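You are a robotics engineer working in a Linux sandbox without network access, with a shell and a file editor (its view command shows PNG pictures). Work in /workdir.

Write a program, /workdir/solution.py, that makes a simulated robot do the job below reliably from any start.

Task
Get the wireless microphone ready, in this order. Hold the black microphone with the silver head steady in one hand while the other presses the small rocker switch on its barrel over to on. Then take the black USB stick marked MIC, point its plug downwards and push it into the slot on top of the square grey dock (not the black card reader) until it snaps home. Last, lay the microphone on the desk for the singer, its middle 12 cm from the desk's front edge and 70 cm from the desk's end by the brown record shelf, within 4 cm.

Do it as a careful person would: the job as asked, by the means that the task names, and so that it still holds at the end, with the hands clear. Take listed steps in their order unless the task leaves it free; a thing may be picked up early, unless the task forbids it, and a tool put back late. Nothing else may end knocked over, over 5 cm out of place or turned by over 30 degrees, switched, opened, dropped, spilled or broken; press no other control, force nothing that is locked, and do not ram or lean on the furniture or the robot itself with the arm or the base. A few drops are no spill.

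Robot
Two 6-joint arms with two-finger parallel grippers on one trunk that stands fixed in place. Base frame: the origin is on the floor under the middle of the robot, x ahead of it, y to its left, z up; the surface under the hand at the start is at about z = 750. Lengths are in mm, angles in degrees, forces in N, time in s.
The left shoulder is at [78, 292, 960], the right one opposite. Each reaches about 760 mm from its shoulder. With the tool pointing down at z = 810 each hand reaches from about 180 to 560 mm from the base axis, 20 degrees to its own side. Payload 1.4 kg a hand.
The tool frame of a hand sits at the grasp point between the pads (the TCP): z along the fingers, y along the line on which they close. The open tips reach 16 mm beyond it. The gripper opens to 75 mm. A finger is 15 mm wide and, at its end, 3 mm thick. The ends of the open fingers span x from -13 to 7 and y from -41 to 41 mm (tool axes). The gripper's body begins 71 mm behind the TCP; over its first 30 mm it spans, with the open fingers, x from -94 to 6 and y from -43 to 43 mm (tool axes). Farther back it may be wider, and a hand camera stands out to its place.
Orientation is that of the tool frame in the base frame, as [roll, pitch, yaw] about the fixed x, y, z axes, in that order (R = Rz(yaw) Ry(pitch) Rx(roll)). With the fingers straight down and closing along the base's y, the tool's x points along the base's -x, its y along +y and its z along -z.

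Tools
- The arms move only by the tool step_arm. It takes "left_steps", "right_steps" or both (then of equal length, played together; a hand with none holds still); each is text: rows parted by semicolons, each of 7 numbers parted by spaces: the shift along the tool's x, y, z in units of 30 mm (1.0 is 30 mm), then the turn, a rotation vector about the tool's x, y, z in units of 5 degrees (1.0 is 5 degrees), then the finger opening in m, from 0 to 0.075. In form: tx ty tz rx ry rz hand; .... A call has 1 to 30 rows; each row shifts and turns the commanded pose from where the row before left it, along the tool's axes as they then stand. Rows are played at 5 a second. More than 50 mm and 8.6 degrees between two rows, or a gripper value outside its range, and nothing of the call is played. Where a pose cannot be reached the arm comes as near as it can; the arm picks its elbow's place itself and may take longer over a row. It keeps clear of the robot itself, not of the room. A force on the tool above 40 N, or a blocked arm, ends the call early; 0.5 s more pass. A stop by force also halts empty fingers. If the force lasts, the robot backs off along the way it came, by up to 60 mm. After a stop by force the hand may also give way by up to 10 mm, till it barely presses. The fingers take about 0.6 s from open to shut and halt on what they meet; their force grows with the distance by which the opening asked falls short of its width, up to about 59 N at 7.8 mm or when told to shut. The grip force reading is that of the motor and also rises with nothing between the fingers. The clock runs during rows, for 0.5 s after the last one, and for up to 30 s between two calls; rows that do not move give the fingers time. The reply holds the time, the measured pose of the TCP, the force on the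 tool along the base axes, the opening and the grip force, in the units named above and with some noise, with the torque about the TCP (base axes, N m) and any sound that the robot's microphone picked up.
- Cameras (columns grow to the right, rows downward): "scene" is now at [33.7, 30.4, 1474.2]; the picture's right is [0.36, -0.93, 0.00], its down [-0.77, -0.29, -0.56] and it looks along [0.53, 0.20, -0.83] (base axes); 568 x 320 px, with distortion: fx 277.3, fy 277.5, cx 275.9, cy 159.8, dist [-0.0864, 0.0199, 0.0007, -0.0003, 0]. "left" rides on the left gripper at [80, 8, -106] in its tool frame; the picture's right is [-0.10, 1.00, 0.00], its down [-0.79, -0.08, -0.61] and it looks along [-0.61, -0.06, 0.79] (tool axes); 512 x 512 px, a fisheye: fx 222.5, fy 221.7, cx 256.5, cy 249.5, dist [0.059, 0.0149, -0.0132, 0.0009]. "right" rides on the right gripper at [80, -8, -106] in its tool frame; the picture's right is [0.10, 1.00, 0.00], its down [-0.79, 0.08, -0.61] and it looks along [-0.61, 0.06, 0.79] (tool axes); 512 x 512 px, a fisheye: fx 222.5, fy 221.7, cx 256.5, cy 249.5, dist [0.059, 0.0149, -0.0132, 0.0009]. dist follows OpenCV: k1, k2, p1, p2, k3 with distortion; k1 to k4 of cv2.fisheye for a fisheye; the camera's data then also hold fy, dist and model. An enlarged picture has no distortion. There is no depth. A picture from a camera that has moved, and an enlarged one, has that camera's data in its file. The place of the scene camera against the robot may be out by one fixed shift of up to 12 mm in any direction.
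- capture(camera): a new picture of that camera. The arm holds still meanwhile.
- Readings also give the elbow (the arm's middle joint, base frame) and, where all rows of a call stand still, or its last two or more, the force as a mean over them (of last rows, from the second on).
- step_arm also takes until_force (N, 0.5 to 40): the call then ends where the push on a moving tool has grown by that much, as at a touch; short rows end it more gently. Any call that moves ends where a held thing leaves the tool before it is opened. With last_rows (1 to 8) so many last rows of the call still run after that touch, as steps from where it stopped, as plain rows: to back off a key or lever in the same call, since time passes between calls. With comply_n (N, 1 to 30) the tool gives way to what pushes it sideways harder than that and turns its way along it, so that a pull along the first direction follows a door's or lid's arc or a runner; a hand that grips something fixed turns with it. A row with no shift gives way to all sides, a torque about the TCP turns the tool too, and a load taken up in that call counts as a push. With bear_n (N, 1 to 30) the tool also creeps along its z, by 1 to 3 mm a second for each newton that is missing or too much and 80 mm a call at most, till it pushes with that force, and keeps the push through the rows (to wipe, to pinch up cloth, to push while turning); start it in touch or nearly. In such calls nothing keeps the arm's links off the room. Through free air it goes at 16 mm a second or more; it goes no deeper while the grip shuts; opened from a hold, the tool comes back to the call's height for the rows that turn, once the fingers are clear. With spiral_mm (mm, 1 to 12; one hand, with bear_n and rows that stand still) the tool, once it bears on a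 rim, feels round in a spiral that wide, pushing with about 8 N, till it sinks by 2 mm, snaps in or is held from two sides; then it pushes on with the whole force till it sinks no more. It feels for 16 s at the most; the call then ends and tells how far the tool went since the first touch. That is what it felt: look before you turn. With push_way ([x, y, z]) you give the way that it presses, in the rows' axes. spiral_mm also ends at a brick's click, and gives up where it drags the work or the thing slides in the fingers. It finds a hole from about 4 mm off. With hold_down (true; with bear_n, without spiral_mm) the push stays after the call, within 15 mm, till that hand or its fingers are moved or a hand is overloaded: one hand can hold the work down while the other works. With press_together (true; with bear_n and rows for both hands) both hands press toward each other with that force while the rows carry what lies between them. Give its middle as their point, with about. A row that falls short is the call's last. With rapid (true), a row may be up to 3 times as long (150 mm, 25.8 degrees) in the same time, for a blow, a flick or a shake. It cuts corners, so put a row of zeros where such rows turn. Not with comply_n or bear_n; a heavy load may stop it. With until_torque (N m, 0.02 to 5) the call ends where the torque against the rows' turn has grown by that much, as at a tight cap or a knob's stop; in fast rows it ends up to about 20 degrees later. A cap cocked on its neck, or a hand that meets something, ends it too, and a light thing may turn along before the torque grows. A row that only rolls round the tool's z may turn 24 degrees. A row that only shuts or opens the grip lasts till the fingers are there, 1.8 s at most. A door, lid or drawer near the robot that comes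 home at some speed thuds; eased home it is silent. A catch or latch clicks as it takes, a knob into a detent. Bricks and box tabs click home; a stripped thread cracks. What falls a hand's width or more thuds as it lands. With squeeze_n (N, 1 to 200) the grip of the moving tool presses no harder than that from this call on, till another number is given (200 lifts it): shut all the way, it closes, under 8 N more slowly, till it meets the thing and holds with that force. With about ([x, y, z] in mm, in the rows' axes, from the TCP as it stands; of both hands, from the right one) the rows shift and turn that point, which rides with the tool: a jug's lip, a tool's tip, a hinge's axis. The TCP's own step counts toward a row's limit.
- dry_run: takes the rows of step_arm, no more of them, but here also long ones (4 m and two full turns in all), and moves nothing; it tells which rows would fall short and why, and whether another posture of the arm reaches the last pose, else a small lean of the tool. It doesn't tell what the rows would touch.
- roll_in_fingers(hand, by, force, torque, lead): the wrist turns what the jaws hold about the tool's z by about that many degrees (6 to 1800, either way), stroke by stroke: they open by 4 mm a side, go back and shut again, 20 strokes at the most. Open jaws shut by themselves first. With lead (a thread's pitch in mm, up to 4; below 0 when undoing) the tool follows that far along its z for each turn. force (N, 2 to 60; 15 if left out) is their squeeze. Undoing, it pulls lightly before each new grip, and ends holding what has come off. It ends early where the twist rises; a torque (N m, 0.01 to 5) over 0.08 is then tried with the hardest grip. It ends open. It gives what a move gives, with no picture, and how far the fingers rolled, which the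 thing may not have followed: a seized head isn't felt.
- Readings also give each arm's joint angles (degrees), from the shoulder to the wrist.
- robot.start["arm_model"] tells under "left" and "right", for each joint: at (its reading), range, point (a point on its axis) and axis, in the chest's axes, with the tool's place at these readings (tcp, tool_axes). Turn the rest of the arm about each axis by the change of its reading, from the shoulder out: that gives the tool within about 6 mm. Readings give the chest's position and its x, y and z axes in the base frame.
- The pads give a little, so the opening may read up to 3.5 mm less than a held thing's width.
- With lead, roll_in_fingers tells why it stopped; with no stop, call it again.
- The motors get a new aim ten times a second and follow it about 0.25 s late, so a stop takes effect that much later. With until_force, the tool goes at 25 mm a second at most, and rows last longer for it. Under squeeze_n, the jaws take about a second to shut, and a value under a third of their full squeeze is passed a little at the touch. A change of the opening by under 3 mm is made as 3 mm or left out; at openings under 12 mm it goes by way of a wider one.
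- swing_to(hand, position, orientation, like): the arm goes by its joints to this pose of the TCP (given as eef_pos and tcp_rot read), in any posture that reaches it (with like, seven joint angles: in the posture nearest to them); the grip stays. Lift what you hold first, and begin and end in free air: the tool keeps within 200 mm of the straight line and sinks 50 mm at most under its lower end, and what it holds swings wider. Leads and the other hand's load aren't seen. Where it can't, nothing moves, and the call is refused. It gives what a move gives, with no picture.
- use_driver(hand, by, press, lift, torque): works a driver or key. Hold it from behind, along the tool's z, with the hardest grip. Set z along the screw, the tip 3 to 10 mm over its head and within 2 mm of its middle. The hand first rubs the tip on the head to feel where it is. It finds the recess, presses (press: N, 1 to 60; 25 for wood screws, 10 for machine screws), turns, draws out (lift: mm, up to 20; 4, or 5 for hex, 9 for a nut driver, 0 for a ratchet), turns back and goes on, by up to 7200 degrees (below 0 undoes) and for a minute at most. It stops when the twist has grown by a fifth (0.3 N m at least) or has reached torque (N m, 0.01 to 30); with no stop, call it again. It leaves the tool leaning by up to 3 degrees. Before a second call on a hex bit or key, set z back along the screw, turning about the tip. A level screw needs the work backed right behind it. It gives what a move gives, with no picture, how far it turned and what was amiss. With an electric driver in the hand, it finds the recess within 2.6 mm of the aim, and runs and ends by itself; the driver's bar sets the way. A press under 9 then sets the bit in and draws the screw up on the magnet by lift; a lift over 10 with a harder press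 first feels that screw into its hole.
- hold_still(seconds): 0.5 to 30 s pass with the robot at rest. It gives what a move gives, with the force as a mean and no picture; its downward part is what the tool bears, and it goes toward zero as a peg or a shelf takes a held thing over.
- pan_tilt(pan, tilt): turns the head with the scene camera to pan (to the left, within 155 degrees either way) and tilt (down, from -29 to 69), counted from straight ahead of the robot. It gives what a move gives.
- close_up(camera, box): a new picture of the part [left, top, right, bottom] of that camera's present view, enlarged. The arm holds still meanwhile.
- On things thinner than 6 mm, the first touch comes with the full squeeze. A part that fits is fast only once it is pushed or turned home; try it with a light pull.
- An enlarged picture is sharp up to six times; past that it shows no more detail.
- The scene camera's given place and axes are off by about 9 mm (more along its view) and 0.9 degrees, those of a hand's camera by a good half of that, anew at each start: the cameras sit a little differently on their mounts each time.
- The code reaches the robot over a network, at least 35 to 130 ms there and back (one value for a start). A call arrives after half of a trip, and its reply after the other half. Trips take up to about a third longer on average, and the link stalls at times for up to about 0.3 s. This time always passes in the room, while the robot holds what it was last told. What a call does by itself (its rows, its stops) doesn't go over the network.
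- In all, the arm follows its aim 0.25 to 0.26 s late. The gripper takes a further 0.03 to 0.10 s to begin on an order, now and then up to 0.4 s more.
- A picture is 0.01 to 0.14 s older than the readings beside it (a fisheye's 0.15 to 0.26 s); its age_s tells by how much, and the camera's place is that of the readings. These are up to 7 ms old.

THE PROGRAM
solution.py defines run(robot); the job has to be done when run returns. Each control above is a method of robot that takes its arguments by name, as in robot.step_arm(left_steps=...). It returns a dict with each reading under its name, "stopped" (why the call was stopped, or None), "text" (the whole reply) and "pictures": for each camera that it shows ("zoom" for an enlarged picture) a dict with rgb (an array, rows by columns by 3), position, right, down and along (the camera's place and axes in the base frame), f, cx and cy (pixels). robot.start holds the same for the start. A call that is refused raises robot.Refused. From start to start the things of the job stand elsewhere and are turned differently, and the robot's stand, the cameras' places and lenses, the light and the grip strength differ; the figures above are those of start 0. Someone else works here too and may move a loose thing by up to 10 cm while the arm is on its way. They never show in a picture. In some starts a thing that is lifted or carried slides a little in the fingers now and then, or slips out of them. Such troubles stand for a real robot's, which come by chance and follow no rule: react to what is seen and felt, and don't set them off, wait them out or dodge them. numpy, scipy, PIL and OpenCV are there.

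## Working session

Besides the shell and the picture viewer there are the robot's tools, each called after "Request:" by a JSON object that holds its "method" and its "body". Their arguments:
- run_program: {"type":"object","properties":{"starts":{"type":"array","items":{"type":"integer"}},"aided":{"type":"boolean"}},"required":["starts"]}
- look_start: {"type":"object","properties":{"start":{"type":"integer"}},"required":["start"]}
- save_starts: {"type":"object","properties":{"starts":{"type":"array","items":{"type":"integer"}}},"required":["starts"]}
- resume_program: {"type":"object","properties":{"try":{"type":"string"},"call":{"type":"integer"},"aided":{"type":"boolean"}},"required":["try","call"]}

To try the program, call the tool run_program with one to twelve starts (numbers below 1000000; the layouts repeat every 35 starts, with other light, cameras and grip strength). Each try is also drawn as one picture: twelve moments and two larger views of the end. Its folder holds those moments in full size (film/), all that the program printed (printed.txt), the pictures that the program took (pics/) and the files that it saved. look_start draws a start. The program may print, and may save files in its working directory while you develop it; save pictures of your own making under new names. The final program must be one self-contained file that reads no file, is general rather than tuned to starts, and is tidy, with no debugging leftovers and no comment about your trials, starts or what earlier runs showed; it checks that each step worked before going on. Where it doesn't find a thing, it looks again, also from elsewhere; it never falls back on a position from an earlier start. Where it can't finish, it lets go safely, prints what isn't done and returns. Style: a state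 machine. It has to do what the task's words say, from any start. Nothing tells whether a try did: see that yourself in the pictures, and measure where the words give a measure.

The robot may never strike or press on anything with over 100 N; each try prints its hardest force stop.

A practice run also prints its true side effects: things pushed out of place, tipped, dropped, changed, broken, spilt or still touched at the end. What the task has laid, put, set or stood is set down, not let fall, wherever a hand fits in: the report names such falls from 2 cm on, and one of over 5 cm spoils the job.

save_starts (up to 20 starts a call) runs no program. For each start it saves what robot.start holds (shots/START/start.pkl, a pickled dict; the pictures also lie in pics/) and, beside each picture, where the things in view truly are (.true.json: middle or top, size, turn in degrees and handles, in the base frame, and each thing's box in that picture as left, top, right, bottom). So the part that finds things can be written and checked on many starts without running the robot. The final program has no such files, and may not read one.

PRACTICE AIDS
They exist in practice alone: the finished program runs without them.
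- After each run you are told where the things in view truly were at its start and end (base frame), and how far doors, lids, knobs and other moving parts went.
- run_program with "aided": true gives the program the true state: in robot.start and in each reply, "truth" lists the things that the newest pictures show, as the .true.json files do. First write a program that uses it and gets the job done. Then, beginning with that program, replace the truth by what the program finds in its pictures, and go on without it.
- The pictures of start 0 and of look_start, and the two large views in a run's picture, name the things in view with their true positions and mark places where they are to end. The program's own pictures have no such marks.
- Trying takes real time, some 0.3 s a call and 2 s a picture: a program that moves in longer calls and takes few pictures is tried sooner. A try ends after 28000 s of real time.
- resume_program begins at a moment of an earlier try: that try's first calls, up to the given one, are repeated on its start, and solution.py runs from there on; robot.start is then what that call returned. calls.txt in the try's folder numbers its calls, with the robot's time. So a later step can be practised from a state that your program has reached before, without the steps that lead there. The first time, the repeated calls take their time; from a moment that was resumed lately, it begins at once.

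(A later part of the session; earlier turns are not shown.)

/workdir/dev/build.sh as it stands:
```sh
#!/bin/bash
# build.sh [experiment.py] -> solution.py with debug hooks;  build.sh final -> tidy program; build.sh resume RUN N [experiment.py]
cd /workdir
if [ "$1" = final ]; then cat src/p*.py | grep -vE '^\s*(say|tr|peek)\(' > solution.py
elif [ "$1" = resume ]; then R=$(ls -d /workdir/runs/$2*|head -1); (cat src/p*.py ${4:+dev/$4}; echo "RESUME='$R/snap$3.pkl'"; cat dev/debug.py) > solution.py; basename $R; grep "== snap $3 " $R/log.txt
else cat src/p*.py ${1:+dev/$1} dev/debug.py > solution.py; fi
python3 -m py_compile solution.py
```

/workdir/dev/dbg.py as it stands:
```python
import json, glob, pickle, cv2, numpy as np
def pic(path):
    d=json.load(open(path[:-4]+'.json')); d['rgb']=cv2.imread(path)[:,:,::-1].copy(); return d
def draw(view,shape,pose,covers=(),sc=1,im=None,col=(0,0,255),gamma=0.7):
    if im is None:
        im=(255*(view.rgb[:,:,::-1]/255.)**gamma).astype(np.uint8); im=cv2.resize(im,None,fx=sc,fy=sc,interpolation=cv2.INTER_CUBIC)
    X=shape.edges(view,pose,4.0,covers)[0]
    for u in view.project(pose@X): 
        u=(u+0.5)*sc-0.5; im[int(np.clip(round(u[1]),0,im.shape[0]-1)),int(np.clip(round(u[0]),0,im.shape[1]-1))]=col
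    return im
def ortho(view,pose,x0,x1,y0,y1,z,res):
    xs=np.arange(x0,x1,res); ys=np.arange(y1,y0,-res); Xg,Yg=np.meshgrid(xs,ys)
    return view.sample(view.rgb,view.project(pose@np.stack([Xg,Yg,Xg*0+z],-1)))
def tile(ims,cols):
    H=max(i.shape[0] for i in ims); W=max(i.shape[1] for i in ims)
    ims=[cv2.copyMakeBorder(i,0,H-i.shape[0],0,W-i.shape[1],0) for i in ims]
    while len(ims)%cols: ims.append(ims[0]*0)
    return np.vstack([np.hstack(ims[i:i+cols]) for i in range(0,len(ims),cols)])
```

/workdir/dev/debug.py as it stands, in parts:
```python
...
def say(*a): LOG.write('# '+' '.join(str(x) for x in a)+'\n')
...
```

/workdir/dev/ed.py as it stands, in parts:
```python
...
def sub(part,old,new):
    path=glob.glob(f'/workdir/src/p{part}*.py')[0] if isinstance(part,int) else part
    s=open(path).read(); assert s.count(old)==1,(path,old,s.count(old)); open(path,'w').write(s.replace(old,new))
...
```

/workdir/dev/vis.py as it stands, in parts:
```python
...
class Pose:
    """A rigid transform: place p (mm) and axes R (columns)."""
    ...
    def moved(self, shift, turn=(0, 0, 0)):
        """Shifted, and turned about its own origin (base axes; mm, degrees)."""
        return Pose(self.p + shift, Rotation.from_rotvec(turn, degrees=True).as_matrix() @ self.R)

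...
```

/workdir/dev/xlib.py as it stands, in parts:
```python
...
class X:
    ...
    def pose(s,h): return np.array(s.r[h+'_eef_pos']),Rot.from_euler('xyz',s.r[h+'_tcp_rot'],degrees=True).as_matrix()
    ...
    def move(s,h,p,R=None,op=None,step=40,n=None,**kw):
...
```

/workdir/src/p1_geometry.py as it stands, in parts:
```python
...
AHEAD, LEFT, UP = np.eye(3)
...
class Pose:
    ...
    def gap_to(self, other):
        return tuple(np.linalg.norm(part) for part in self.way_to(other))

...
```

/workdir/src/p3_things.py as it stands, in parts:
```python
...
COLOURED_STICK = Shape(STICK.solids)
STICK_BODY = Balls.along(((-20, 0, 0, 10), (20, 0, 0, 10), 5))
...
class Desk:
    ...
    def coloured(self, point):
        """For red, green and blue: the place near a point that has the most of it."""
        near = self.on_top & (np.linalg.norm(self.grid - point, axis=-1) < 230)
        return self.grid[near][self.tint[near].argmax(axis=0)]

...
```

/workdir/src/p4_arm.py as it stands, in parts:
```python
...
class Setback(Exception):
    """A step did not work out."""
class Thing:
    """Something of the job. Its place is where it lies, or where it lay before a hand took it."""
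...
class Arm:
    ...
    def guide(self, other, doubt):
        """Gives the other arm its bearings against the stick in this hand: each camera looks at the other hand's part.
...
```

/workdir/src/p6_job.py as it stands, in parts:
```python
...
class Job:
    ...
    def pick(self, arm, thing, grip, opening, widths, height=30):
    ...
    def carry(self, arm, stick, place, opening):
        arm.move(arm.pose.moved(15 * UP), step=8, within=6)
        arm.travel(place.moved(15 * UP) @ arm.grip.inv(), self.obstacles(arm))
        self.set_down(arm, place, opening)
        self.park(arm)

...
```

```bash
cd /workdir; sed -n 301,600p src/p6*
```

```text
                            left: [tool_at("left", holding - left.push(left.hold @ PRESS_POINT, force)) for force in forces]})

        for push in (0.8, 0.2), (1.4, 0.5), (1.9, 0.8), (2.4, 1.2), (2.8, 1.8), (3.0, 2.6):
            squeeze(push, push)
            if "click" in self.link.sounds:
                break
        tr(self, f"pressed {push}", "right")
        squeeze(np.divide(push, 2), (0, 0))
        right.move(self.over_switch(40), step=8, tries=2)
        off_fit, on_fit = self.see_switch(25, 7, 24)
        self.switched = on_fit > off_fit + (0 if "click" in self.link.sounds else 0.2)
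        self.presses += 1
        if not self.switched and self.presses % len(PRESS_AIMS) == 0:
            raise Setback("the switch has not gone over")
        return self.return_mic if self.switched else self.press_switch

    def return_mic(self):
        left, right = self.left, self.right
        right.move(right.pose.moved(50 * UP), within=15)
        right.forget_bearings()
        self.park(right)
        self.put_back(left)
        return self.survey

    def level_dock(self):
        """A dock that lies aslant on something would rock under the plug: two fingers hook its high side and draw it off."""
        right, dock = self.right, self.dock
        downhill = unit(dock.pose.R[:, 2] * [1, 1, 0])

        def hook(behind, height):
            return leaning(-UP, downhill, 48, TIP, dock.pose.p * [1, 1, 0] - behind * downhill + (DESK + height) * UP)

        self.levelings += 1
        right.asked_opening = 26
        if room_for("right", 26, self.obstacles(right, dock), hook(68, 38)) < 0:
            return self.take_stick
        right.travel(hook(35, 125), self.obstacles(right))
        right.sight(dock, 50, 5)
        right.move(hook(55, 75), tries=2)
        right.sight(dock, 12, 1.5)
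        right.move(hook(68, 38), step=6, tries=2)
        right.move(hook(18, 33), step=3, tries=1)
        self.retreat(right)
        return self.survey

    def take_stick(self):
        stick, obstacles = self.stick, self.obstacles(self.stick, self.left, self.right)
        up = round(roll_of(stick.pose) / 90) * 90
        up = 180 if up == -180 else up
        widths = (4, 12) if up % 180 else (14, 22)
        _, side, lean = plan_insertion(self.dock.pose, obstacles, up)[0]
        self.right_grip = tail_grip(side, lean)
        taker, grip = (self.right, desk_grip(up, 1, STEEP - 90, -5)) if side == up else (self.left, desk_grip(up, -1, 5, 4))
        say("insertion", _, side, lean, "room", room_for(taker.side, 40, obstacles, stick.pose @ grip))
        if room_for(taker.side, 40, obstacles, stick.pose @ grip) > 8:
            self.pick(taker, stick, grip, 40, widths)
            taker.move(taker.pose.moved(30 * UP), step=10, within=8)
            return self.aim_stick if taker is self.right else self.hand_over
        moves = []
        for arm in (self.left, self.right):
            for camera in (-1, 1):
                room, hold = max(((room_for(arm.side, 40, obstacles, stick.pose @ hold) - lean / 9, hold) for lean in (0, 15, 30)
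                                  for hold in [desk_grip(up, camera, lean, -6)]), key=lambda item: item[0])
                if room > 0:
                    merit, pose = plan_move(stick.pose, arm.side, hold, (taker.side, grip), self.desk, obstacles)
                    moves.append((min(room, merit), arm, hold, pose))
        if not moves:
            raise Setback("neither hand reaches the MIC stick")
        _, arm, hold, pose = max(moves, key=lambda move: move[0])
        say("move stick", _, arm.side, stick.pose.way_to(pose))
        self.pick(arm, stick, hold, 40, widths)
        self.carry(arm, stick, pose, 40)
        return self.survey

    def hand_over(self):
        """The left hand offers the stick, and the right one closes in on its tail."""
        left, right, stick = self.left, self.right, self.stick
        left.forget_bearings()
        left.gauge_hold(8)
        for _ in range(3):
            planned = left.hold
            offered = plan_handover(planned.inv(), self.right_grip, self.desk, self.obstacles(left, right))
            left.travel(offered @ planned.inv(), self.obstacles(left))
            left.relax()
            left.gauge_hold(6)
            if planned.gap_to(left.hold)[1] < 8:
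                break
        else:
            raise Setback("the MIC stick keeps turning in the left hand")
        right.asked_opening = 54
        goal = stick.pose @ self.right_grip
        right.travel(goal.moved(-STAND_OFF * goal.R[:, 2]), self.obstacles(right))
        for doubt, back in ((31, 25), (14, 6), (9, 0)):
            if not left.guide(right, doubt) and doubt > 30:
                raise Setback("the hands do not see each other")
            right.move(goal.moved(-back * goal.R[:, 2]), step=8, within=2.5, tries=3)
        right.fingers(0)
        if right.opening < 4:
            raise Setback("the right hand has missed the MIC stick")
        right.take(stick)
        left.release(40)
        left.move(left.pose.moved(-60 * left.pose.R[:, 2]), within=15)
        self.park(left)
        return self.aim_stick

    def aim_stick(self):
        right, dock = self.right, self.dock
        self.dock_home = self.dock_home or dock.place
        right.travel(plan_gauging("right", 0, self.desk, self.obstacles(right)), self.obstacles(right))
        right.gauge_hold(10)
        right.travel(dock.pose @ SEATED.moved(67 * UP) @ right.hold.inv(), self.obstacles(right))
        right.sight(dock, 50, 5)
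        right.move(dock.pose @ SEATED.moved(37 * UP) @ right.hold.inv(), step=8, tries=2)
        right.sight(dock, 12, 1.5)
        right.gauge_hold(6)
        return self.enter_slot

    def enter_slot(self):
        """A corner of the tilted plug is drawn over the dock till it drops into the slot."""
        right, dock = self.right, self.dock
        corner = plan_corner(right.reading @ right.pose.inv() @ dock.pose, right.hold, dock.pose.p - self.dock_home.p, self.corners,
                             self.obstacles(right, dock))
        say("corners", np.array(corner), "drift", self.dock_home.way_to(dock.pose))
        self.corners.append(corner)
        way = np.sign(corner)
        start = way * (-4, -3, 0)
        right.move(dock.pose @ entering(corner, 1, start + 9 * UP) @ right.hold.inv(), step=5, within=3, tries=2)
        right.gauge_hold(3)
        right.sight(dock, 8, 1)
        say("seen", self.plug_in_dock())
        if np.linalg.norm((self.plug_in_dock() - start)[:2]) > 2:
            right.move(dock.pose @ entering(corner, 1, start + 7 * UP) @ right.hold.inv(), step=3, tries=1)
            self.see_plug()
        untouched = dock.pose
        self.bear_down([(entering(corner, 1, start + height * UP), force) for height, force in ((5, 0), (3, 0), (2, 0.1), (1, 0.5), (0, 0.8))])
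        top, last = -9, 99
        for drag in range(7):
            plug = self.see_plug()
            sinking, last = 2.6 < plug[2] < last - 0.7, plug[2]
            top = max(top, 2.3 if sinking else plug[2])
            caught = plug[2] < max(top - 1.9, -1.5) and np.all(np.abs(plug[:2]) + min(plug[2], 0) < (2.8, 1.8))
            spent = drag == 6 or (plug * way).max() > 4.5 or np.any(np.greater(untouched.gap_to(dock.pose), (14, 11)))
            if caught and (spent or plug[2] < -1.5 or plug[0] * way[0] > -0.75):
                return self.straighten
            if spent:
                return self.withdraw_plug
            pull = (way * min(2 + 2 * drag, 9) + np.clip(-plug, -6, 6) * (1, 1, 0)) * (0.2 if sinking else 1)
            self.bear_down([(entering(corner, 1, plug + share * pull - 2.5 * UP), 1 + 0.1 * drag) for share in (0.4, 0.7, 0.85, 1)])

    def withdraw_plug(self):
        right = self.right
        right.move(right.pose.moved(-(12 - self.plug_in_dock()[2]) * self.stick.pose.R[:, 0]), step=3, tries=3)
        if len(self.corners) % 6 == 0:
            raise Setback("the plug does not go into the slot")
        self.see_plug(15, 2)
        if len(self.corners) % 2:
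            return self.enter_slot
        right.move(right.pose.moved(30 * UP), within=10)
        return self.aim_stick

    def straighten(self):
        """The corner is kept against the slot's walls while the stick comes upright and sinks."""
        corner, place = self.corners[-1], self.plug_in_dock()
        for shares in np.linspace(11 / 12, 0, 12).reshape(3, 4):
            place[2] = self.plug_in_dock()[2] - 1
            self.bear_down([(entering(corner, share, place + 3 * share * np.sign(corner)), 1.3) for share in shares])
        self.bear_down([(upright(self.plug_in_dock()), force) for force in (2, 2.5, 3)])
        depth = self.see_depth()
        say("upright", self.plug_in_dock())
        return self.push_home if depth > 2 else self.withdraw_plug

    def push_home(self):
        """Each push rises and falls within one call, so that the soft arm is never left straining."""
        self.link.sounds = ""
        stick = upright(self.plug_in_dock())
        for peak in (11, 14, 17, 20, 24, 28, 32):
            with suppress(Setback):
                self.bear_down([(stick, 2 + share * (peak - 2)) for share in (0.25, 0.5, 0.7, 0.85, 1, 1, 0.7, 0.4, 0.15, 0)])
            if "snap" in self.link.sounds or peak == 14 and self.see_depth() < 6:
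                break
        with suppress(Setback):
            self.bear_down([(upright(self.plug_in_dock()), force) for force in (1, 0.5)])
        return self.restore_dock if "snap" in self.link.sounds else self.withdraw_plug

    def restore_dock(self):
        """A dock that the plug has dragged far is slid back by the stick, as far as there is room."""
        right, dock = self.right, self.dock
        shift, by = dock.pose.way_to(self.dock_home)
        say("dock off by", shift, by)
        if np.hypot(*shift[:2]) > 35 or abs(by[2]) > 20:
            obstacles = self.obstacles(right, dock)
            seat, grip = upright(self.plug_in_dock()), right.hold.inv()
            with suppress(Setback):
                for place in dock.pose.line_to(dock.pose.moved(0.7 * shift * (1, 1, 0), 0.7 * by * UP), 8, 5):
                    if room_for("right", 20, obstacles, place @ seat @ grip, 0) < 0:
                        break
                    dock.place = place
                    self.bear_down([(seat, 0.5)])
        return self.leave_stick

    def leave_stick(self):
        right = self.right
        self.plugged, self.stick.place = True, self.dock.pose @ SEATED
        with suppress(Setback):
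            right.relax()
        right.release(36)
        right.move(right.pose.moved(-25 * right.pose.R[:, 2] + 45 * UP), step=8, within=15)
        right.forget_bearings()
        self.park(right)
        return self.survey

    def lay_back(self):
        """Puts a stick that the dock's cord has dragged about where it lay. It is first drawn out from under the cord."""
        (stick, home), obstacles = self.strays.pop(), self.obstacles(self.right)
        self.tidyings += 1
        grips = [(min(room_for("right", 32, obstacles, pose @ grip) for pose in (stick.place, home)), grip)
                 for camera in (-1, 1) for lean in range(0, 51, 10) for grip in [desk_grip(0, camera, lean, -12)]]
        room, grip = max(grips, key=lambda item: item[0])
        say("lay back", stick.name, [round(room) for room, _ in grips])
        if room > 0:
            self.pick(self.right, stick, grip, 32, (14, 25))
            self.right.move(self.right.pose.moved(2 * UP - 32 * stick.place.R[:, 0]), step=3, tries=2)
            self.carry(self.right, stick, home @ Pose(-15 * AHEAD), 32)
        else:
            print(f"NOT done: lay the {stick.name} back")
        return self.survey if room > 0 else self.check_place

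    def check_place(self):
        miss = (self.goal - self.mic.pose.p) * [1, 1, 0]
        say("miss", miss)
        self.laid = self.layings > 0 and np.linalg.norm(miss) < 8 + 4 * self.layings
        if self.laid or self.layings > 4:
            return None
        if self.layings > 1 and np.linalg.norm(miss) < 40:
            self.laying_bias += 0.7 * miss
        return self.take_mic

    def lay_mic(self):
        left, obstacles = self.left, self.obstacles(self.left)
        place = plan_laying(self.mic.place, left.grip, self.goal + self.laying_bias, self.desk, obstacles)
        left.travel(lifted(place) @ left.grip.inv(), obstacles)
        self.set_down(left, place, 60)
        self.layings += 1
        self.park(left)
        return self.survey

    def recover(self):
        """Frees the hands and looks again. A stick in the right hand first waits low over the desk; the next time it
        is put down, to be taken anew."""
        left, right = self.left, self.right
        for arm in (right, left):
            if arm.thing and arm.opening < 3:
                arm.release(0)
            if not arm.thing:
                self.retreat(arm)
        for arm in (left, right) if self.plugged else (left,):
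            if arm.thing:
                self.put_back(arm)
        if right.thing:
            self.waiting = not self.waiting and self.setbacks <= MOST_SETBACKS
            with suppress(Setback):
                right.move(right.pose.moved(30 * UP), within=20, tries=2)
            if self.waiting:
                right.travel(plan_waiting(right.hold, self.desk, self.obstacles(right)), self.obstacles(right))
                right.forget_bearings()
            else:
                self.put_stick_down()
        return self.survey

    def give_up(self):
        """What the hands still hold is put back, or else set down where it is."""
        with suppress(Setback):
            self.recover()
        for arm in (self.right, self.left):
            if arm.thing:
                with suppress(Setback):
                    arm.move(arm.pose.moved(-(arm.thing.balls().height() + 2) * UP), step=5, tries=2)
                with suppress(Setback):
                    arm.release(arm.opening + 4)
            self.retreat(arm)
        return None


def run(robot):
    job = Job(robot)
    state = job.clear_hands
    while state:
        try:
            state = state()
        except Setback as setback:
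            print(f"{state.__name__}: {setback}")
            job.setbacks += 1
            state = job.recover if job.setbacks <= MOST_SETBACKS else job.give_up
    for done, step in ((job.switched, "switch the microphone on"), (job.plugged, "plug the MIC stick into the dock"),
                       (job.laid, "lay the microphone at the singer's place")):
        print("done:" if done else "NOT done:", step)
```

```bash
cd /workdir; ls runs | tail -15; ls runs/093_start165*; grep -n "guide\|fit \|hand_over\|== " runs/093_start165*/log.txt | sed -n 1,80p | cut -c1-220
```

```text
091_start155
091_start158
092_start158
093_start160
093_start161
093_start162
093_start163
093_start164
093_start165
093_start166
093_start167
093_start168
093_start169
093_start177
093_start193
calls.txt
film.png
fit00.png
fit01.png
fit02.png
fit03.png
fit04.png
fit05.png
fit06.png
fit07.png
fit08.png
fit09.png
fit10.png
fit11.png
fit12.png
fit13.png
fit14.png
fit15.png
fit16.png
fit17.png
fit18.png
fit19.png
fit20.png
fit21.png
fit22.png
fit23.png
fit24.png
fit25.png
fit26.png
fit27.png
fit28.png
fit29.png
fit30.png
fit31.png
fit32.png
fit33.png
fit34.png
fit35.png
fit36.png
fit37.png
fit38.png
fit39.png
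fit40.png
fit41.png
fit42.png
fit43.png
fit44.png
fit45.png
fit46.png
fit47.png
fit48.png
fit49.png
fit50.png
fit51.png
fit52.png
fit53.png
fit54.png
fit55.png
fit56.png
fit57.png
fit58.png
fit59.png
fit60.png
fit61.png
fit62.png
fit63.png
fit64.png
fit65.png
fit66.png
fit67.png
fit68.png
fit69.png
fit70.png
fit71.png
fit72.png
fit73.png
fit74.png
fit75.png
fit76.png
fit77.png
fit78.png
fit79.png
log.txt
printed.txt
snap0.pkl
snap1.pkl
solution.py
1:== snap 0 clear_hands call 0 t 0.0
9:== snap 1 survey call 5 t 10.8
20:== snap 2 gauge_cameras call 14 t 13.1
23:   fit 0 other 1.00 [-2.5 -0.6  3.5] [ 0.1  0.  -0.1]
28:   fit 1 other 1.00 [-0.3  7.9  4. ] [ 0. -0. -0.]
31:== snap 3 take_mic call 22 t 44.9
35:   fit 2 mic 0.98 [ -7.2  18.1 -15. ] [ 2.2  0.7 -2.7]
38:   fit 3 mic 0.97 [5.5 1.2 0.2] [-0.3 -0.1 -0. ]
50:== snap 4 offer_mic call 38 t 70.9
56:   fit 4 mic 0.91 [-7.5 20.  21.5] [-0.2 -0.3 -0.7]
57:   fit 5 mic 0.92 [ 0.8  1.5 -1.5] [0.3 0.2 0.2]
58:   fit 6 off 0.77 [ 1.  -0.7  0.5] [ 3.  -7.5  1.6]
59:   fit 7 on 0.49 [-1.   0.7 -0.6] [ 1.  -2.5  0.6]
60:== snap 5 press_switch call 47 t 86.3
62:   fit 8 mic 0.92 [-3.1  4.2  0.1] [1.2 0.7 1.2]
63:   fit 9 off 0.73 [-0.7 -1.3 -1.3] [-2.9  7.1 -1.3]
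64:   fit 10 on 0.47 [-1.   1.  -0.7] [-2.2  5.4 -1. ]
66:   fit 11 mic 0.90 [ 0.6  0.1 -0.1] [0.2 0.1 0.1]
67:   fit 12 off 0.72 [ 0.4 -1.3 -0.3] [ 1.6 -3.9  0.7]
68:   fit 13 on 0.62 [ 1.  -0.9  0.8] [-1.4  3.5 -0.6]
80:   fit 14 mic 0.94 [1.4 4.9 2.1] [1.  0.6 1.2]
81:   fit 15 off 0.57 [ 0.2 -2.6 -0.5] [-1.2  2.9 -0.4]
82:   fit 16 on 0.84 [ 1.5 -0.8  0.8] [ 2.  -4.7  0.6]
83:== snap 6 return_mic call 68 t 107.9
99:== snap 7 survey call 80 t 138.1
106:== snap 8 take_stick call 86 t 140.3
111:   fit 17 stick 0.94 [-2.4 14.4 -2.6] [2.  2.6 0.5]
113:   fit 18 stick 0.94 [0.9 0.5 2.2] [0.3 0.6 0.1]
136:== snap 9 survey call 110 t 194.0
143:== snap 10 take_stick call 116 t 196.3
147:   fit 19 stick 0.96 [-4.6  2.6  6.6] [ 0.5 -0.3  0.4]
149:   fit 20 stick 0.96 [ 0.2  0.6 -0. ] [-0.2  0.3 -0.1]
157:== snap 11 hand_over call 127 t 222.8
158:   fit 21 stick 0.94 [ 0.8  1.1 -1.5] [-0.4  0.7  0.4]
162:   fit 22 stick 0.96 [ 0.4  0.3 -0.5] [-0.  -0.1 -0.1]
165:   fit 23 stick 0.62 [-0.2 -1.7 33.1] [ 0.3 -1.7 -0.9]
166:   fit 24 other 0.42 [5.8 1.  0.1] [-0.4 -4.  -1.8]
167:# guide [0. 0. 0.] [0. 0. 0.]
168:!! hand_over: the hands do not see each other
169:== snap 12 recover call 138 t 240.8
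185:== snap 13 survey call 150 t 271.1
193:== snap 14 take_stick call 157 t 273.3
197:   fit 25 stick 0.97 [-4.5 38.5 -2.3] [ 4.2  2.8 -6.1]
199:   fit 26 stick 0.88 [5.2 0.6 3.1] [-0.2  0.6  0.3]
207:== snap 15 hand_over call 168 t 302.6
208:   fit 27 stick 0.95 [-1.9  0.1 -1.4] [-0.   0.2 -0.7]
212:   fit 28 stick 0.96 [0.3 1.  0. ] [-0.2 -0.1 -0.2]
216:   fit 29 stick 0.96 [-17.7   8.6  31.9] [-0.6 -8.3 -2.4]
217:   fit 30 other 0.88 [-3.5  4.3  1.4] [-0.7  2.4 -1.3]
218:# guide [ 17.8  -5.7 -30.7] [0.  8.8 1.8]
220:   fit 31 stick 0.97 [-2.7  2.4  3.1] [-1.   0.1  0.2]
221:   fit 32 other 0.93 [-1.   4.4  3.6] [-3.4  1.9 -2.1]
222:# guide [ 20.1  -5.3 -33. ] [-0.7  9.4  0.4]
225:   fit 33 stick 0.94 [-0.2  0.9  0.5] [-1.   0.1  0.3]
226:   fit 34 other 1.00 [-0.6  2.   3.2] [-3.4  1.6 -1.3]
227:# guide [ 19.9  -5.6 -32.9] [-1.4 10.  -0.5]
234:== snap 16 aim_stick call 196 t 344.5
237:   fit 35 stick 0.96 [ 0.4  0.4 -2.2] [-0.8  3.8 -0. ]
240:   fit 36 dock 0.91 [  5.9   8.1 -26.5] [-1.6  2.8  0.5]
242:   fit 37 dock 0.84 [0.6 3.3 0.2] [ 1.6 -0.6  0.3]
243:   fit 38 stick 0.83 [-0.4 -0.   0.3] [ 0.6 -0.5 -0. ]
244:== snap 17 enter_slot call 207 t 364.8
248:   fit 39 stick 0.96 [0.1 0.  0.2] [-0.3  0.4  0.1]
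249:   fit 40 dock 0.80 [ 1.1 -0.2 -3. ] [-0.5 -0.3 -0.2]
253:   fit 41 dock 0.77 [ 0.1  0.6 -0.8] [ 0.3 -0.2 -0. ]
257:   fit 42 dock 0.79 [ 1.3 -1.7 -1. ] [ 0.  -0.2 -0.2]
261:   fit 43 dock 0.80 [ 0.4 -0.  -0.1] [0.2 0.5 0.3]
265:   fit 44 dock 0.80 [-0.1  2.  -0. ] [ 0.  -0.   0.2]
269:   fit 45 dock 0.77 [ 0.2  0.5 -0. ] [-0.1  0.2  0.2]
273:   fit 46 dock 0.79 [ 0.7 -0.4  0.2] [-0.1 -0.   0.1]
277:   fit 47 dock 0.79 [ 0.7 -0.7  0.2] [-0.  0.  0.]
279:== snap 18 withdraw_plug call 234 t 394.6
281:   fit 48 dock 0.84 [ 1.6 -0.9  2. ] [-0.1 -0.  -0.2]
283:== snap 19 enter_slot call 237 t 398.2
287:   fit 49 stick 0.86 [ 0.2 -0.3 -0.2] [-0.5  0.3 -0.1]
288:   fit 50 dock 0.84 [-4.8  4.   5.8] [ 0.6  0.7 -0.1]
291:   fit 51 dock 0.81 [-0.5  0.2 -0.4] [0.1 0.2 0.2]
295:   fit 52 dock 0.83 [ 0.6 -1.4 -1.5] [ 0.   0.1 -0.1]
299:   fit 53 dock 0.82 [-1.   2.3 -0.1] [0.  0.2 0.2]
303:   fit 54 dock 0.81 [-0.3  0.9  0.1] [0.1 0.  0.1]
```

```bash
cd /workdir; cat dev/debug.py; cat dev/sheet.py; cat dev/brief.sh; cat dev/goals.py
```

```text
# ================================================================ debug hooks (dev only)
import pickle, time
np.set_printoptions(precision=1, suppress=True, linewidth=200)
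FITS, SHEET = [], []
def _name(shape): return {id(S.solids[0]):n for S,n in ((MIC,'mic'),(STICK,'stick'),(STICK_CLOSE,'stick'),(DOCK,'dock'),(SWITCH_OFF,'off'),(SWITCH_ON,'on'))}.get(id(shape.solids[0]),'other')
def _pic(v): return dict(rgb=v.rgb,position=v.eye,right=v.axes[0],down=v.axes[1],along=v.axes[2],f=v.focal[0],cx=v.centre[0],cy=v.centre[1])
def note(view,shape,pose,score,guess=None,covers=(),spread=None,radius=None):
    im=(255*(view.rgb[:,:,::-1]/255.)**0.7).astype(np.uint8)
    for u in view.project(pose@shape.edges(view,pose,4.0,covers)[0]):
        if view.shows(u): im[int(round(u[1])),int(round(u[0]))]=(0,0,255)
    cv2.putText(im,f'{len(FITS)} {_name(shape)} {score:.2f} t{LINK[0].readings["t"]:.0f}',(4,20),0,0.7,(255,255,0),2)
    cv2.imwrite(f'fit{len(FITS):02d}.png',im)
    g=guess or pose
    FITS.append(dict(name=_name(shape),pic=_pic(view),pose=(pose.p,pose.R),guess=(g.p,g.R),covers=list(covers),spread=spread,radius=radius,score=score,t=LINK[0].readings['t'],readings={k:v for k,v in LINK[0].readings.items() if k not in('pictures','truth','arm_model')}))
    if guess is not None: LOG.write(f'   fit {len(FITS)-1} {_name(shape)} {score:.2f} {guess.way_to(pose)[0]} {guess.way_to(pose)[1]}\n')
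LOG=open('log.txt','w',buffering=1); LINK=[None]
_locate,_find_switch=locate,find_switch
def locate(view,shape,guess,spread,radius,covers=(),**k):
    pose,score=_locate(view,shape,guess,spread,radius,covers,**k)
    if view.rgb.shape[0]==512: note(view,shape,pose,score,guess,covers,spread,radius)
    return pose,score
def find_switch(view,mic,state,covers,span):
    r=_find_switch(view,mic,state,covers,span); note(view,state,*r,mic); return r
_call=Link.call
def _logged(self,control,**a):
    LINK[0]=self; r=_call(self,control,**a); self.count=getattr(self,'count',0)+1
    if 'truth' in r: self.truth={**getattr(self,'truth',{}),**{t['name']:t for t in r['truth']}}
    seen=self.__dict__.setdefault('seen',{})
    for t in r.get('truth',()):
        if t['name'] in('wireless microphone','microphone receiver','usb dock') and np.linalg.norm(np.array(t['centre'])-seen.get(t['name'],0))>(4 if t['name']=='usb dock' else 8):
            seen[t['name']]=np.array(t['centre']); LOG.write(f"   T {t['name'].split()[-1]} {[int(x) for x in t['centre']]} yaw {t['yaw']} tilt {t.get('tilt')}\n")
    if 'left_eef_pos' in r and control!='hold_still':
        std=('eef_pos','tcp_rot','ft_force','moment','_opening','finger_force','joint angles','elbow','chest','head pan','joints allow','mean force')
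        extra=[l for l in r['text'].split('\n') if not any(k in l[:30] for k in std) and not l.startswith('t:')]
        h='left' if 'left_steps' in a else 'right'; o={k:v for k,v in a.items() if 'steps' not in k}
        LOG.write(f"{self.count} {r['t']:.1f} {h[0]} n{a.get(h+'_steps','').count(';')+1} {o or ''} {r[h+'_eef_pos']} {r[h+'_tcp_rot']} F{r[h+'_ft_force']} o{r[h+'_opening']}/{r[h+'_finger_force']} {extra or ''}\n")
    return r
Link.call=_logged
def tr(job,tag,cam='left'):
    link=job.link
    if 'truth' not in link.robot.start: return
    link.call('capture',camera=cam); t=link.truth; m,s=t['wireless microphone'],t.get('microphone switch'); a=s['axis']; p=job.mic.pose
    say(tag,'true',m['centre'],'tilt',m['tilt'],'roll',round(np.degrees(np.arcsin(a[2]/np.linalg.norm(a)))),'yaw',round(bearing(a))-90,'sw',s['centre'],s['now'],'| believed',p.p,'pitch',round(np.degrees(np.arcsin(p.R[2,0]))),'roll',round(roll_of(p)),'yaw',round(bearing(p.R[:,0])),'sw',p@SWITCH)
peek=note
def say(*a): LOG.write('# '+' '.join(str(x) for x in a)+'\n')
_G=globals(); SNAPS=[0]
class _P(pickle.Pickler):
    def persistent_id(self,o):
        if o is self.robot: return 'robot'
        if isinstance(o,(type,Shape,Balls)):
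            for k,v in _G.items():
                if v is o and k[0]!='_' and k not in('Rotation',): return k
class _U(pickle.Unpickler):
    def persistent_load(self,k): return self.robot if k=='robot' else _G[k]
def _wrap(name):
    f=getattr(Job,name)
    def g(self):
        if not (RESUME and SNAPS[0]==0):
            with open(f'snap{SNAPS[0]}.pkl','wb') as fh: p=_P(fh); p.robot=self.link.robot; p.dump((self,name))
        LOG.write(f'== snap {SNAPS[0]} {name} call {getattr(self.link,"count",0)} t {self.link.readings["t"]}\n'); SNAPS[0]+=1
        try: return f(self)
        except Setback as e: LOG.write(f'!! {name}: {e}\n'); raise
    g.__name__=name; setattr(Job,name,g)
RESUME=globals().get('RESUME')
if 'Job' in _G:
    _names=[n for n in Job.__dict__ if n[0]!='_']
    for _n in _names[_names.index('clear_hands'):]:
        if hasattr(Job.__dict__[_n],'__code__') and Job.__dict__[_n].__code__.co_argcount==1: _wrap(_n)
    if RESUME:
        def _init(self,robot):
            with open(RESUME,'rb') as fh: u=_U(fh); u.robot=robot; job,name=u.load()
            self.__dict__.update(job.__dict__); self.link.readings=robot.start if 'left_eef_pos' in robot.start else self.link.readings; LINK[0]=self.link
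            self.clear_hands=lambda: (self.__dict__.pop('clear_hands'),getattr(self,globals().get('GOTO') or name))[1]
        Job.__init__=_init
_run=run
def run(robot):
    try: _run(robot)
    finally: pickle.dump(FITS,open('fits.pkl','wb'))
import sys,glob,cv2,numpy as np
from dbg import tile
run=sorted(glob.glob(f'/workdir/runs/{sys.argv[1]}*'))[0]; cols=int(sys.argv[2]); sc=float(sys.argv[3])
fs=[f'{run}/fit{int(k):02d}.png' for k in sys.argv[4:]] or sorted(glob.glob(run+'/fit*.png'))
cv2.imwrite('/workdir/dev/v.png',tile([cv2.resize(cv2.imread(f),None,fx=sc,fy=sc,interpolation=cv2.INTER_AREA) for f in fs],cols))
#!/bin/bash
# brief.sh RUN: states with their weakest fits, setbacks and key notes
cd /workdir; for R in $(ls -d runs/$1*); do echo "--- $R"; python3 - $R <<'PY'
import sys,re
out=[];cur=None
for l in open(sys.argv[1]+'/log.txt'):
    l=re.sub(r'\s+',' ',l.strip()).replace('[ ','[').replace(' ]',']')
    if l.startswith('=='):
        w=l.split(); out.append(f'\n{w[2]}:{w[3]}@{w[5]}')
    elif l.startswith('fit'):
        w=l.split(); out.append(f' {w[1]}{w[2][:2]}{w[3][1:]}')
    elif l.startswith('!!'): out.append(' '+l[:150])
    elif l.startswith(('# insertion','# move','# miss','# upright','# pressed')): out.append(' <'+l[2:75]+'>')
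    elif l.startswith('# find'): out.append(' f'+l.split(']')[1].split()[0])
print(''.join(out).replace('\n',' | '))
PY
done
import sys,glob,re,numpy as np
E=[]
for run in sys.argv[1:]:
  for R in sorted(glob.glob(f'/workdir/runs/{run}*')):
    try: text=open(R+'/log.txt').read()
    except: continue
    m=re.search(r'# find microphone .*?array\(\[(.*?)\]',text); g=re.search(r'# goal \[(.*?)\]',text); t=re.search(r'T microphone \[(.*?)\]',text)
    if not(m and g): continue
    t=t or m
    m,g,t=(np.array(x[1].replace(',',' ').split(),float)[:2] for x in (m,g,t))
    e=g-m+(157,183); a=np.array([[.707,.707],[.707,-.707]]); E.append(a@e)
    print(R.split('/')[-1].replace('_start','/'),np.round(a@(m-t)).astype(int),np.round(a@e).astype(int),end=' | ')
print(); print(np.mean(E,0),np.std(E,0))
```

```bash
cd /workdir; python3 dev/sheet.py 093_start165 2 0.9 23 24 29 30; cp dev/v.png dev/v1.png; python3 dev/sheet.py 093_start167 2 0.9 21 22; grep -n "guide\|!!" -B2 runs/093_start167/log.txt | cut -c1-150 | head -30; grep -h "# guide" runs/0[789]*/log.txt | awk '{print}' | python3 -c "
import sys,re,numpy as np
v=[np.array(re.sub(r'[\[\]]',' ',l[8:]).split(),float) for l in sys.stdin]
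v=np.array(v); n=np.linalg.norm(v[:,:3],axis=1); print(len(v), np.percentile(n,[10,50,75,90,97,100]), (n==0).sum(), np.percentile(np.linalg.norm(v[:,3:],axis=1),[10,50,75,90,97,100]), v.mean(0), v.std(0))"
```

```text
124-   fit 21 stick 0.72 [-2.3  9.  20. ] [ 4.2 -1.7 -1. ]
125-   fit 22 other 0.45 [-2.2 24.3  1.1] [-2.8 -0.6  0.6]
126:# guide [0. 0. 0.] [0. 0. 0.]
127:!! hand_over: the hands do not see each other
--
177-   fit 27 stick 0.89 [-5.3 17.3 17.7] [ 3.4 -2.7  2.4]
178-   fit 28 other 0.83 [ 4.2 -2.3  3.6] [-1.4  0.4  1.2]
179:# guide [  5.8 -18.2 -10.2] [-4.3  2.9 -1.2]
--
183-   fit 30 other 0.64 [-0.9  2.6  1.8] [-3.   0.3 -1.1]
184-   fit 31 other 0.51 [2.4 4.4 1.1] [-2.2 -1.1 -0.8]
185:# guide [  9.4 -20.9 -14.9] [-3.1  3.4  0.5]
--
187-   fit 32 stick 0.91 [-1.5  1.1  1.7] [ 0.2  0.1 -1.7]
188-   fit 33 other 0.67 [-1.2 -0.1 -0.4] [ 0.1 -0.8 -0.2]
189:# guide [ 11.5 -22.3 -16.5] [-3.4  3.2  2.2]
177 [ 4.60416254 10.48284313 14.60582076 21.37648852 30.16462387 39.00128203] 2 [ 1.77875508  4.27668096  6.2809235   8.45110111 10.03310707 11.58015544] [-2.53785311 -4.48361582  0.25649718 -1.18531073 -0.89039548 -0.92090395] [6.61868455 5.53019574 9.61790204 2.0429316  4.01354604 2.21013671]
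```

View /workdir/dev/v1.png

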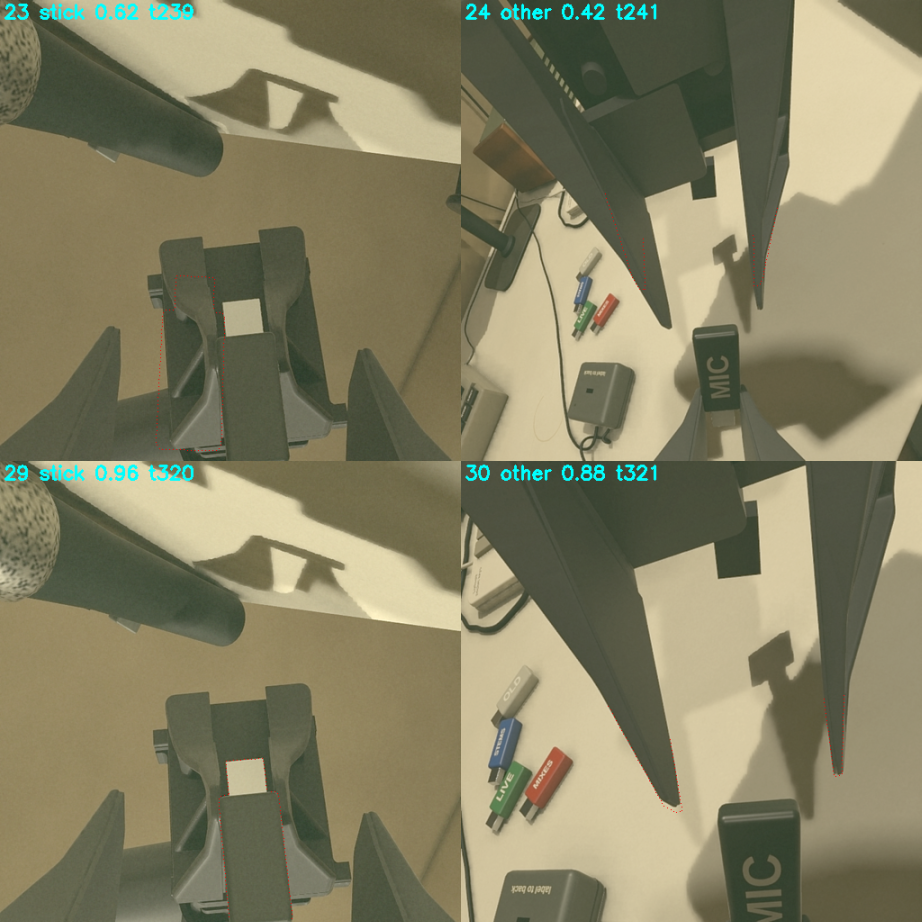

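View /workdir/dev/v.png

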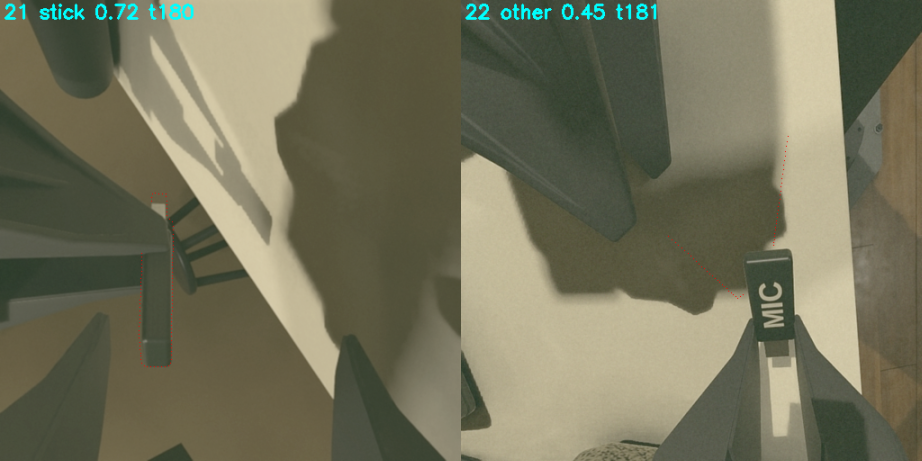

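```bash
cd /workdir; cat dev/ed.py; cat > /tmp/ed1.py <<'EOF'
from ed import sub
sub(6,'''        for doubt, back in ((31, 25), (14, 6), (9, 0)):
            if not left.guide(right, doubt) and doubt > 30:
                raise Setback("the hands do not see each other")
            right.move(goal.moved(-back * goal.R[:, 2]), step=8, within=2.5, tries=3)
''','''        if not (left.guide(right, 31) or left.guide(right, 45)):
            raise Setback("the hands do not see each other")
        for back, doubt in ((25, 14), (6, 9)):
            right.move(goal.moved(-back * goal.R[:, 2]), step=8, within=2.5, tries=3)
            left.guide(right, doubt)
        right.move(goal, step=8, within=2.5, tries=3)
''')
sub(6,'''        """Notes where the coloured sticks around the dock lie, as its cord can drag them. Gives those that have moved,
        each with its home."""
        strays = []
        for colour, place in zip(("red", "green", "blue"), desk.coloured(self.dock.place.p)):
''','''        """Notes where the coloured sticks around the dock lie, as its cord can drag them. Gives those that have moved."""
        strays = []
        for name, place in zip(("red stick", "green stick", "blue stick"), desk.coloured(self.dock.place.p)):
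''')
sub(6,'''say("coloured", colour,''','''say("coloured", name,''')
sub(6,'''                self.homes[colour] = pose
            elif score > 0.55 and self.plugged and colour in self.homes:
                shift, by = pose.gap_to(self.homes[colour])
''','''                self.homes[name] = pose
            elif score > 0.55 and self.plugged and name in self.homes:
                shift, by = pose.gap_to(self.homes[name])
''')
sub(6,'''strays.append((Thing(colour + " stick", COLOURED_STICK, STICK_BODY, pose), self.homes[colour]))''','''strays.append(Thing(name, COLOURED_STICK, STICK_BODY, pose))''')
sub(6,'''        (stick, home), obstacles = self.strays.pop(), self.obstacles(self.right)
        self.tidyings += 1
''','''        right, stick = self.right, self.strays.pop()
        home, obstacles = self.homes[stick.name], self.obstacles(right)
''')
sub(6,'''        if room > 0:
            self.pick(self.right, stick, grip, 32, (14, 25))
            self.right.move(self.right.pose.moved(2 * UP - 32 * stick.place.R[:, 0]), step=3, tries=2)
            self.carry(self.right, stick, home @ Pose(-15 * AHEAD), 32)
        else:
            print(f"NOT done: lay the {stick.name} back")
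        return self.survey if room > 0 else self.check_place
''','''        if room <= 0:
            print(f"NOT done: lay the {stick.name} back; it seems to have moved, but is out of reach")
            del self.homes[stick.name]
            return self.lay_back if self.strays else self.check_place
        self.tidyings += 1
        self.pick(right, stick, grip, 32, (14, 25))
        right.move(right.pose.moved(2 * UP - 32 * stick.place.R[:, 0]), step=3, tries=2)
        self.carry(right, stick, home @ Pose(-15 * AHEAD), 32)
        return self.survey
''')
sub(6,'''    def carry(self, arm, stick, place, opening):''','''    def carry(self, arm, place, opening):''')
sub(6,'''self.carry(right, stick, home @''','''self.carry(right, home @''')
sub(6,'''self.carry(arm, stick, pose, 40)''','''self.carry(arm, pose, 40)''')
EOF
cd dev; PYTHONPATH=. python3 /tmp/ed1.py; cd ..; dev/build.sh resume 093_start165 11; grep "== snap" runs/093_start167/log.txt | head -14
```

```text
import glob
def sub(part,old,new):
    path=glob.glob(f'/workdir/src/p{part}*.py')[0] if isinstance(part,int) else part
    s=open(path).read(); assert s.count(old)==1,(path,old,s.count(old)); open(path,'w').write(s.replace(old,new))
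def between(part,first,last,new):
    path=glob.glob(f'/workdir/src/p{part}*.py')[0] if isinstance(part,int) else part
    s=open(path).read(); a=s.index(first); b=s.index(last,a+1) if last else len(s); open(path,'w').write(s[:a]+new+s[b:])
093_start165
== snap 11 hand_over call 127 t 222.8
== snap 0 clear_hands call 0 t 0.0
== snap 1 survey call 5 t 11.1
== snap 2 gauge_cameras call 14 t 13.7
== snap 3 take_mic call 22 t 45.5
== snap 4 offer_mic call 37 t 69.5
== snap 5 press_switch call 45 t 84.1
== snap 6 return_mic call 63 t 103.5
== snap 7 survey call 74 t 132.8
== snap 8 take_stick call 80 t 135.0
== snap 9 hand_over call 92 t 162.4
== snap 10 recover call 104 t 181.3
== snap 11 survey call 116 t 212.5
== snap 12 take_stick call 122 t 214.8
== snap 13 hand_over call 136 t 244.1
```

Request:
{"method": "resume_program", "body": {"try": "093_start165", "call": 127}}

```text
start 165: the program crashed; ended at 223 s after 0 calls; force stops 0; side effects: receiver is still touched; picture: runs/094_start165/film.png
truly, at the start (base frame, mm): wireless microphone middle [522.0, 101.0, 772.0], turned -135.0 degrees; microphone switch middle [516.0, 124.0, 787.0], turned to -10.0 degrees (shut -10.0, open 10.0); usb dock middle [559.0, -120.0, 764.0], turned -33.0 degrees; pitch wheel middle [382.0, -403.0, 790.0], turned to -0.0 degrees (shut -40.0, open 40.0); modulation wheel middle [361.0, -425.0, 790.0], turned to -0.0 degrees (shut 0.0, open 80.0); octave down button middle [425.0, -445.0, 807.0], slid to -0.0 (shut 0.0, open 2.0); volume slider middle [338.0, -447.0, 813.0], slid to 22.0 (shut 0.0, open 44.0); octave up button middle [405.0, -466.0, 807.0], slid to -0.0 (shut 0.0, open 2.0); usb stick middle [545.0, -240.0, 754.0], turned -65.0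 degrees; midi keyboard power switch middle [382.0, -489.0, 808.0], turned to 10.0 degrees (shut -10.0, open 10.0); first octave c key middle [322.0, -477.0, 799.0], turned to -0.0 degrees (shut 0.0, open 3.0); usb stick middle [561.0, -351.0, 754.0], turned -73.0 degrees; usb stick middle [582.0, -306.0, 754.0], turned -35.0 degrees; usb stick middle [585.0, -259.0, 754.0], turned -57.0 degrees; first octave c sharp key middle [338.0, -508.0, 804.0], turned to -0.0 degrees (shut 0.0, open 3.0); first octave d key middle [305.0, -497.0, 799.0], turned to -0.0 degrees (shut 0.0, open 3.0)
truly, at the end (base frame, mm): wireless microphone middle [522.0, 99.0, 772.0], turned -135.0 degrees; usb dock middle [559.0, -120.0, 764.0], turned -33.0 degrees; microphone receiver middle [391.0, -4.0, 781.0], turned -61.0 degrees; card reader middle [622.0, 14.0, 763.0], turned -135.0 degrees; first octave f key middle [272.0, -528.0, 799.0], turned to -0.0 degrees (shut 0.0, open 3.0); first octave e key middle [286.0, -515.0, 799.0], turned to -0.0 degrees (shut 0.0, open 3.0); first octave g key middle [255.0, -547.0, 799.0], turned to -0.0 degrees (shut 0.0, open 3.0); first octave d key middle [305.0, -497.0, 799.0], turned to -0.0 degrees (shut 0.0, open 3.0); first octave f sharp key middle [289.0, -559.0, 804.0], turned to -0.0 degrees (shut 0.0, open 3.0); first octave a key middle [237.0, -566.0, 799.0], turned to -0.0 degrees (shut 0.0, open 3.0); first octave d sharp key middle [318.0, -529.0, 804.0], turned to -0.0 degrees (shut 0.0, open 3.0); volume slider middle [338.0, -447.0, 813.0], slid to 22.0 (shut 0.0, open 44.0); first octave g sharp key middle [270.0, -579.0, 804.0], turned to -0.0 degrees (shut 0.0, open 3.0); first octave c key middle [322.0, -477.0,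 799.0], turned to -0.0 degrees (shut 0.0, open 3.0); first octave c sharp key middle [338.0, -508.0, 804.0], turned to -0.0 degrees (shut 0.0, open 3.0); first octave b key middle [219.0, -584.0, 799.0], turned to -0.0 degrees (shut 0.0, open 3.0)
truly, parts that move: microphone switch turns from -10 (shut) to 10 (open) degrees: -10 at the start, -10 to 10 on the way, 10 at the end; pitch wheel turns from -40 (shut) to 40 (open) degrees: -0 at the start, -0 to -0 on the way, -0 at the end; modulation wheel turns from 0 (shut) to 80 (open) degrees: -0 at the start, -0 to -0 on the way, -0 at the end; octave down button slides from 0 (shut) to 2 (open) mm: -0 at the start, -0 to -0 on the way, -0 at the end; volume slider slides from 0 (shut) to 44 (open) mm: 22 at the start, 22 to 22 on the way, 22 at the end; octave up button slides from 0 (shut) to 2 (open) mm: -0 at the start, -0 to -0 on the way, -0 at the end; midi keyboard power switch turns from -10 (shut) to 10 (open) degrees: 10 at the start, 10 to 10 on the way, 10 at the end; first octave c key turns from 0 (shut) to 3 (open) degrees: -0 at the start, -0 to -0 on the way, -0 at the end
Traceback (most recent call last):
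  File "solution.py", line 1934, in run
    try: _run(robot)
         ~~~~^^^^^^^
  File "solution.py", line 1843, in run
    job = Job(robot)
  File "solution.py", line 1928, in _init
    with open(RESUME,'rb') as fh: u=_U(fh); u.robot=robot; job,name=u.load()
         ~~~~^^^^^^^^^^^^^
FileNotFoundError: [Errno 2] No such file or directory: '/workdir/runs/093_start165/snap11.pkl'
```

```bash
cd /workdir; dev/build.sh; cp -r src src_ctx16a; df -h /workdir /tmp | cat; du -sh runs
```

```text
Filesystem      Size  Used Avail Use% Mounted on
/dev/vda        252G   20G   62G  24% /
/dev/vda        252G   20G   62G  24% /
18G	runs
```

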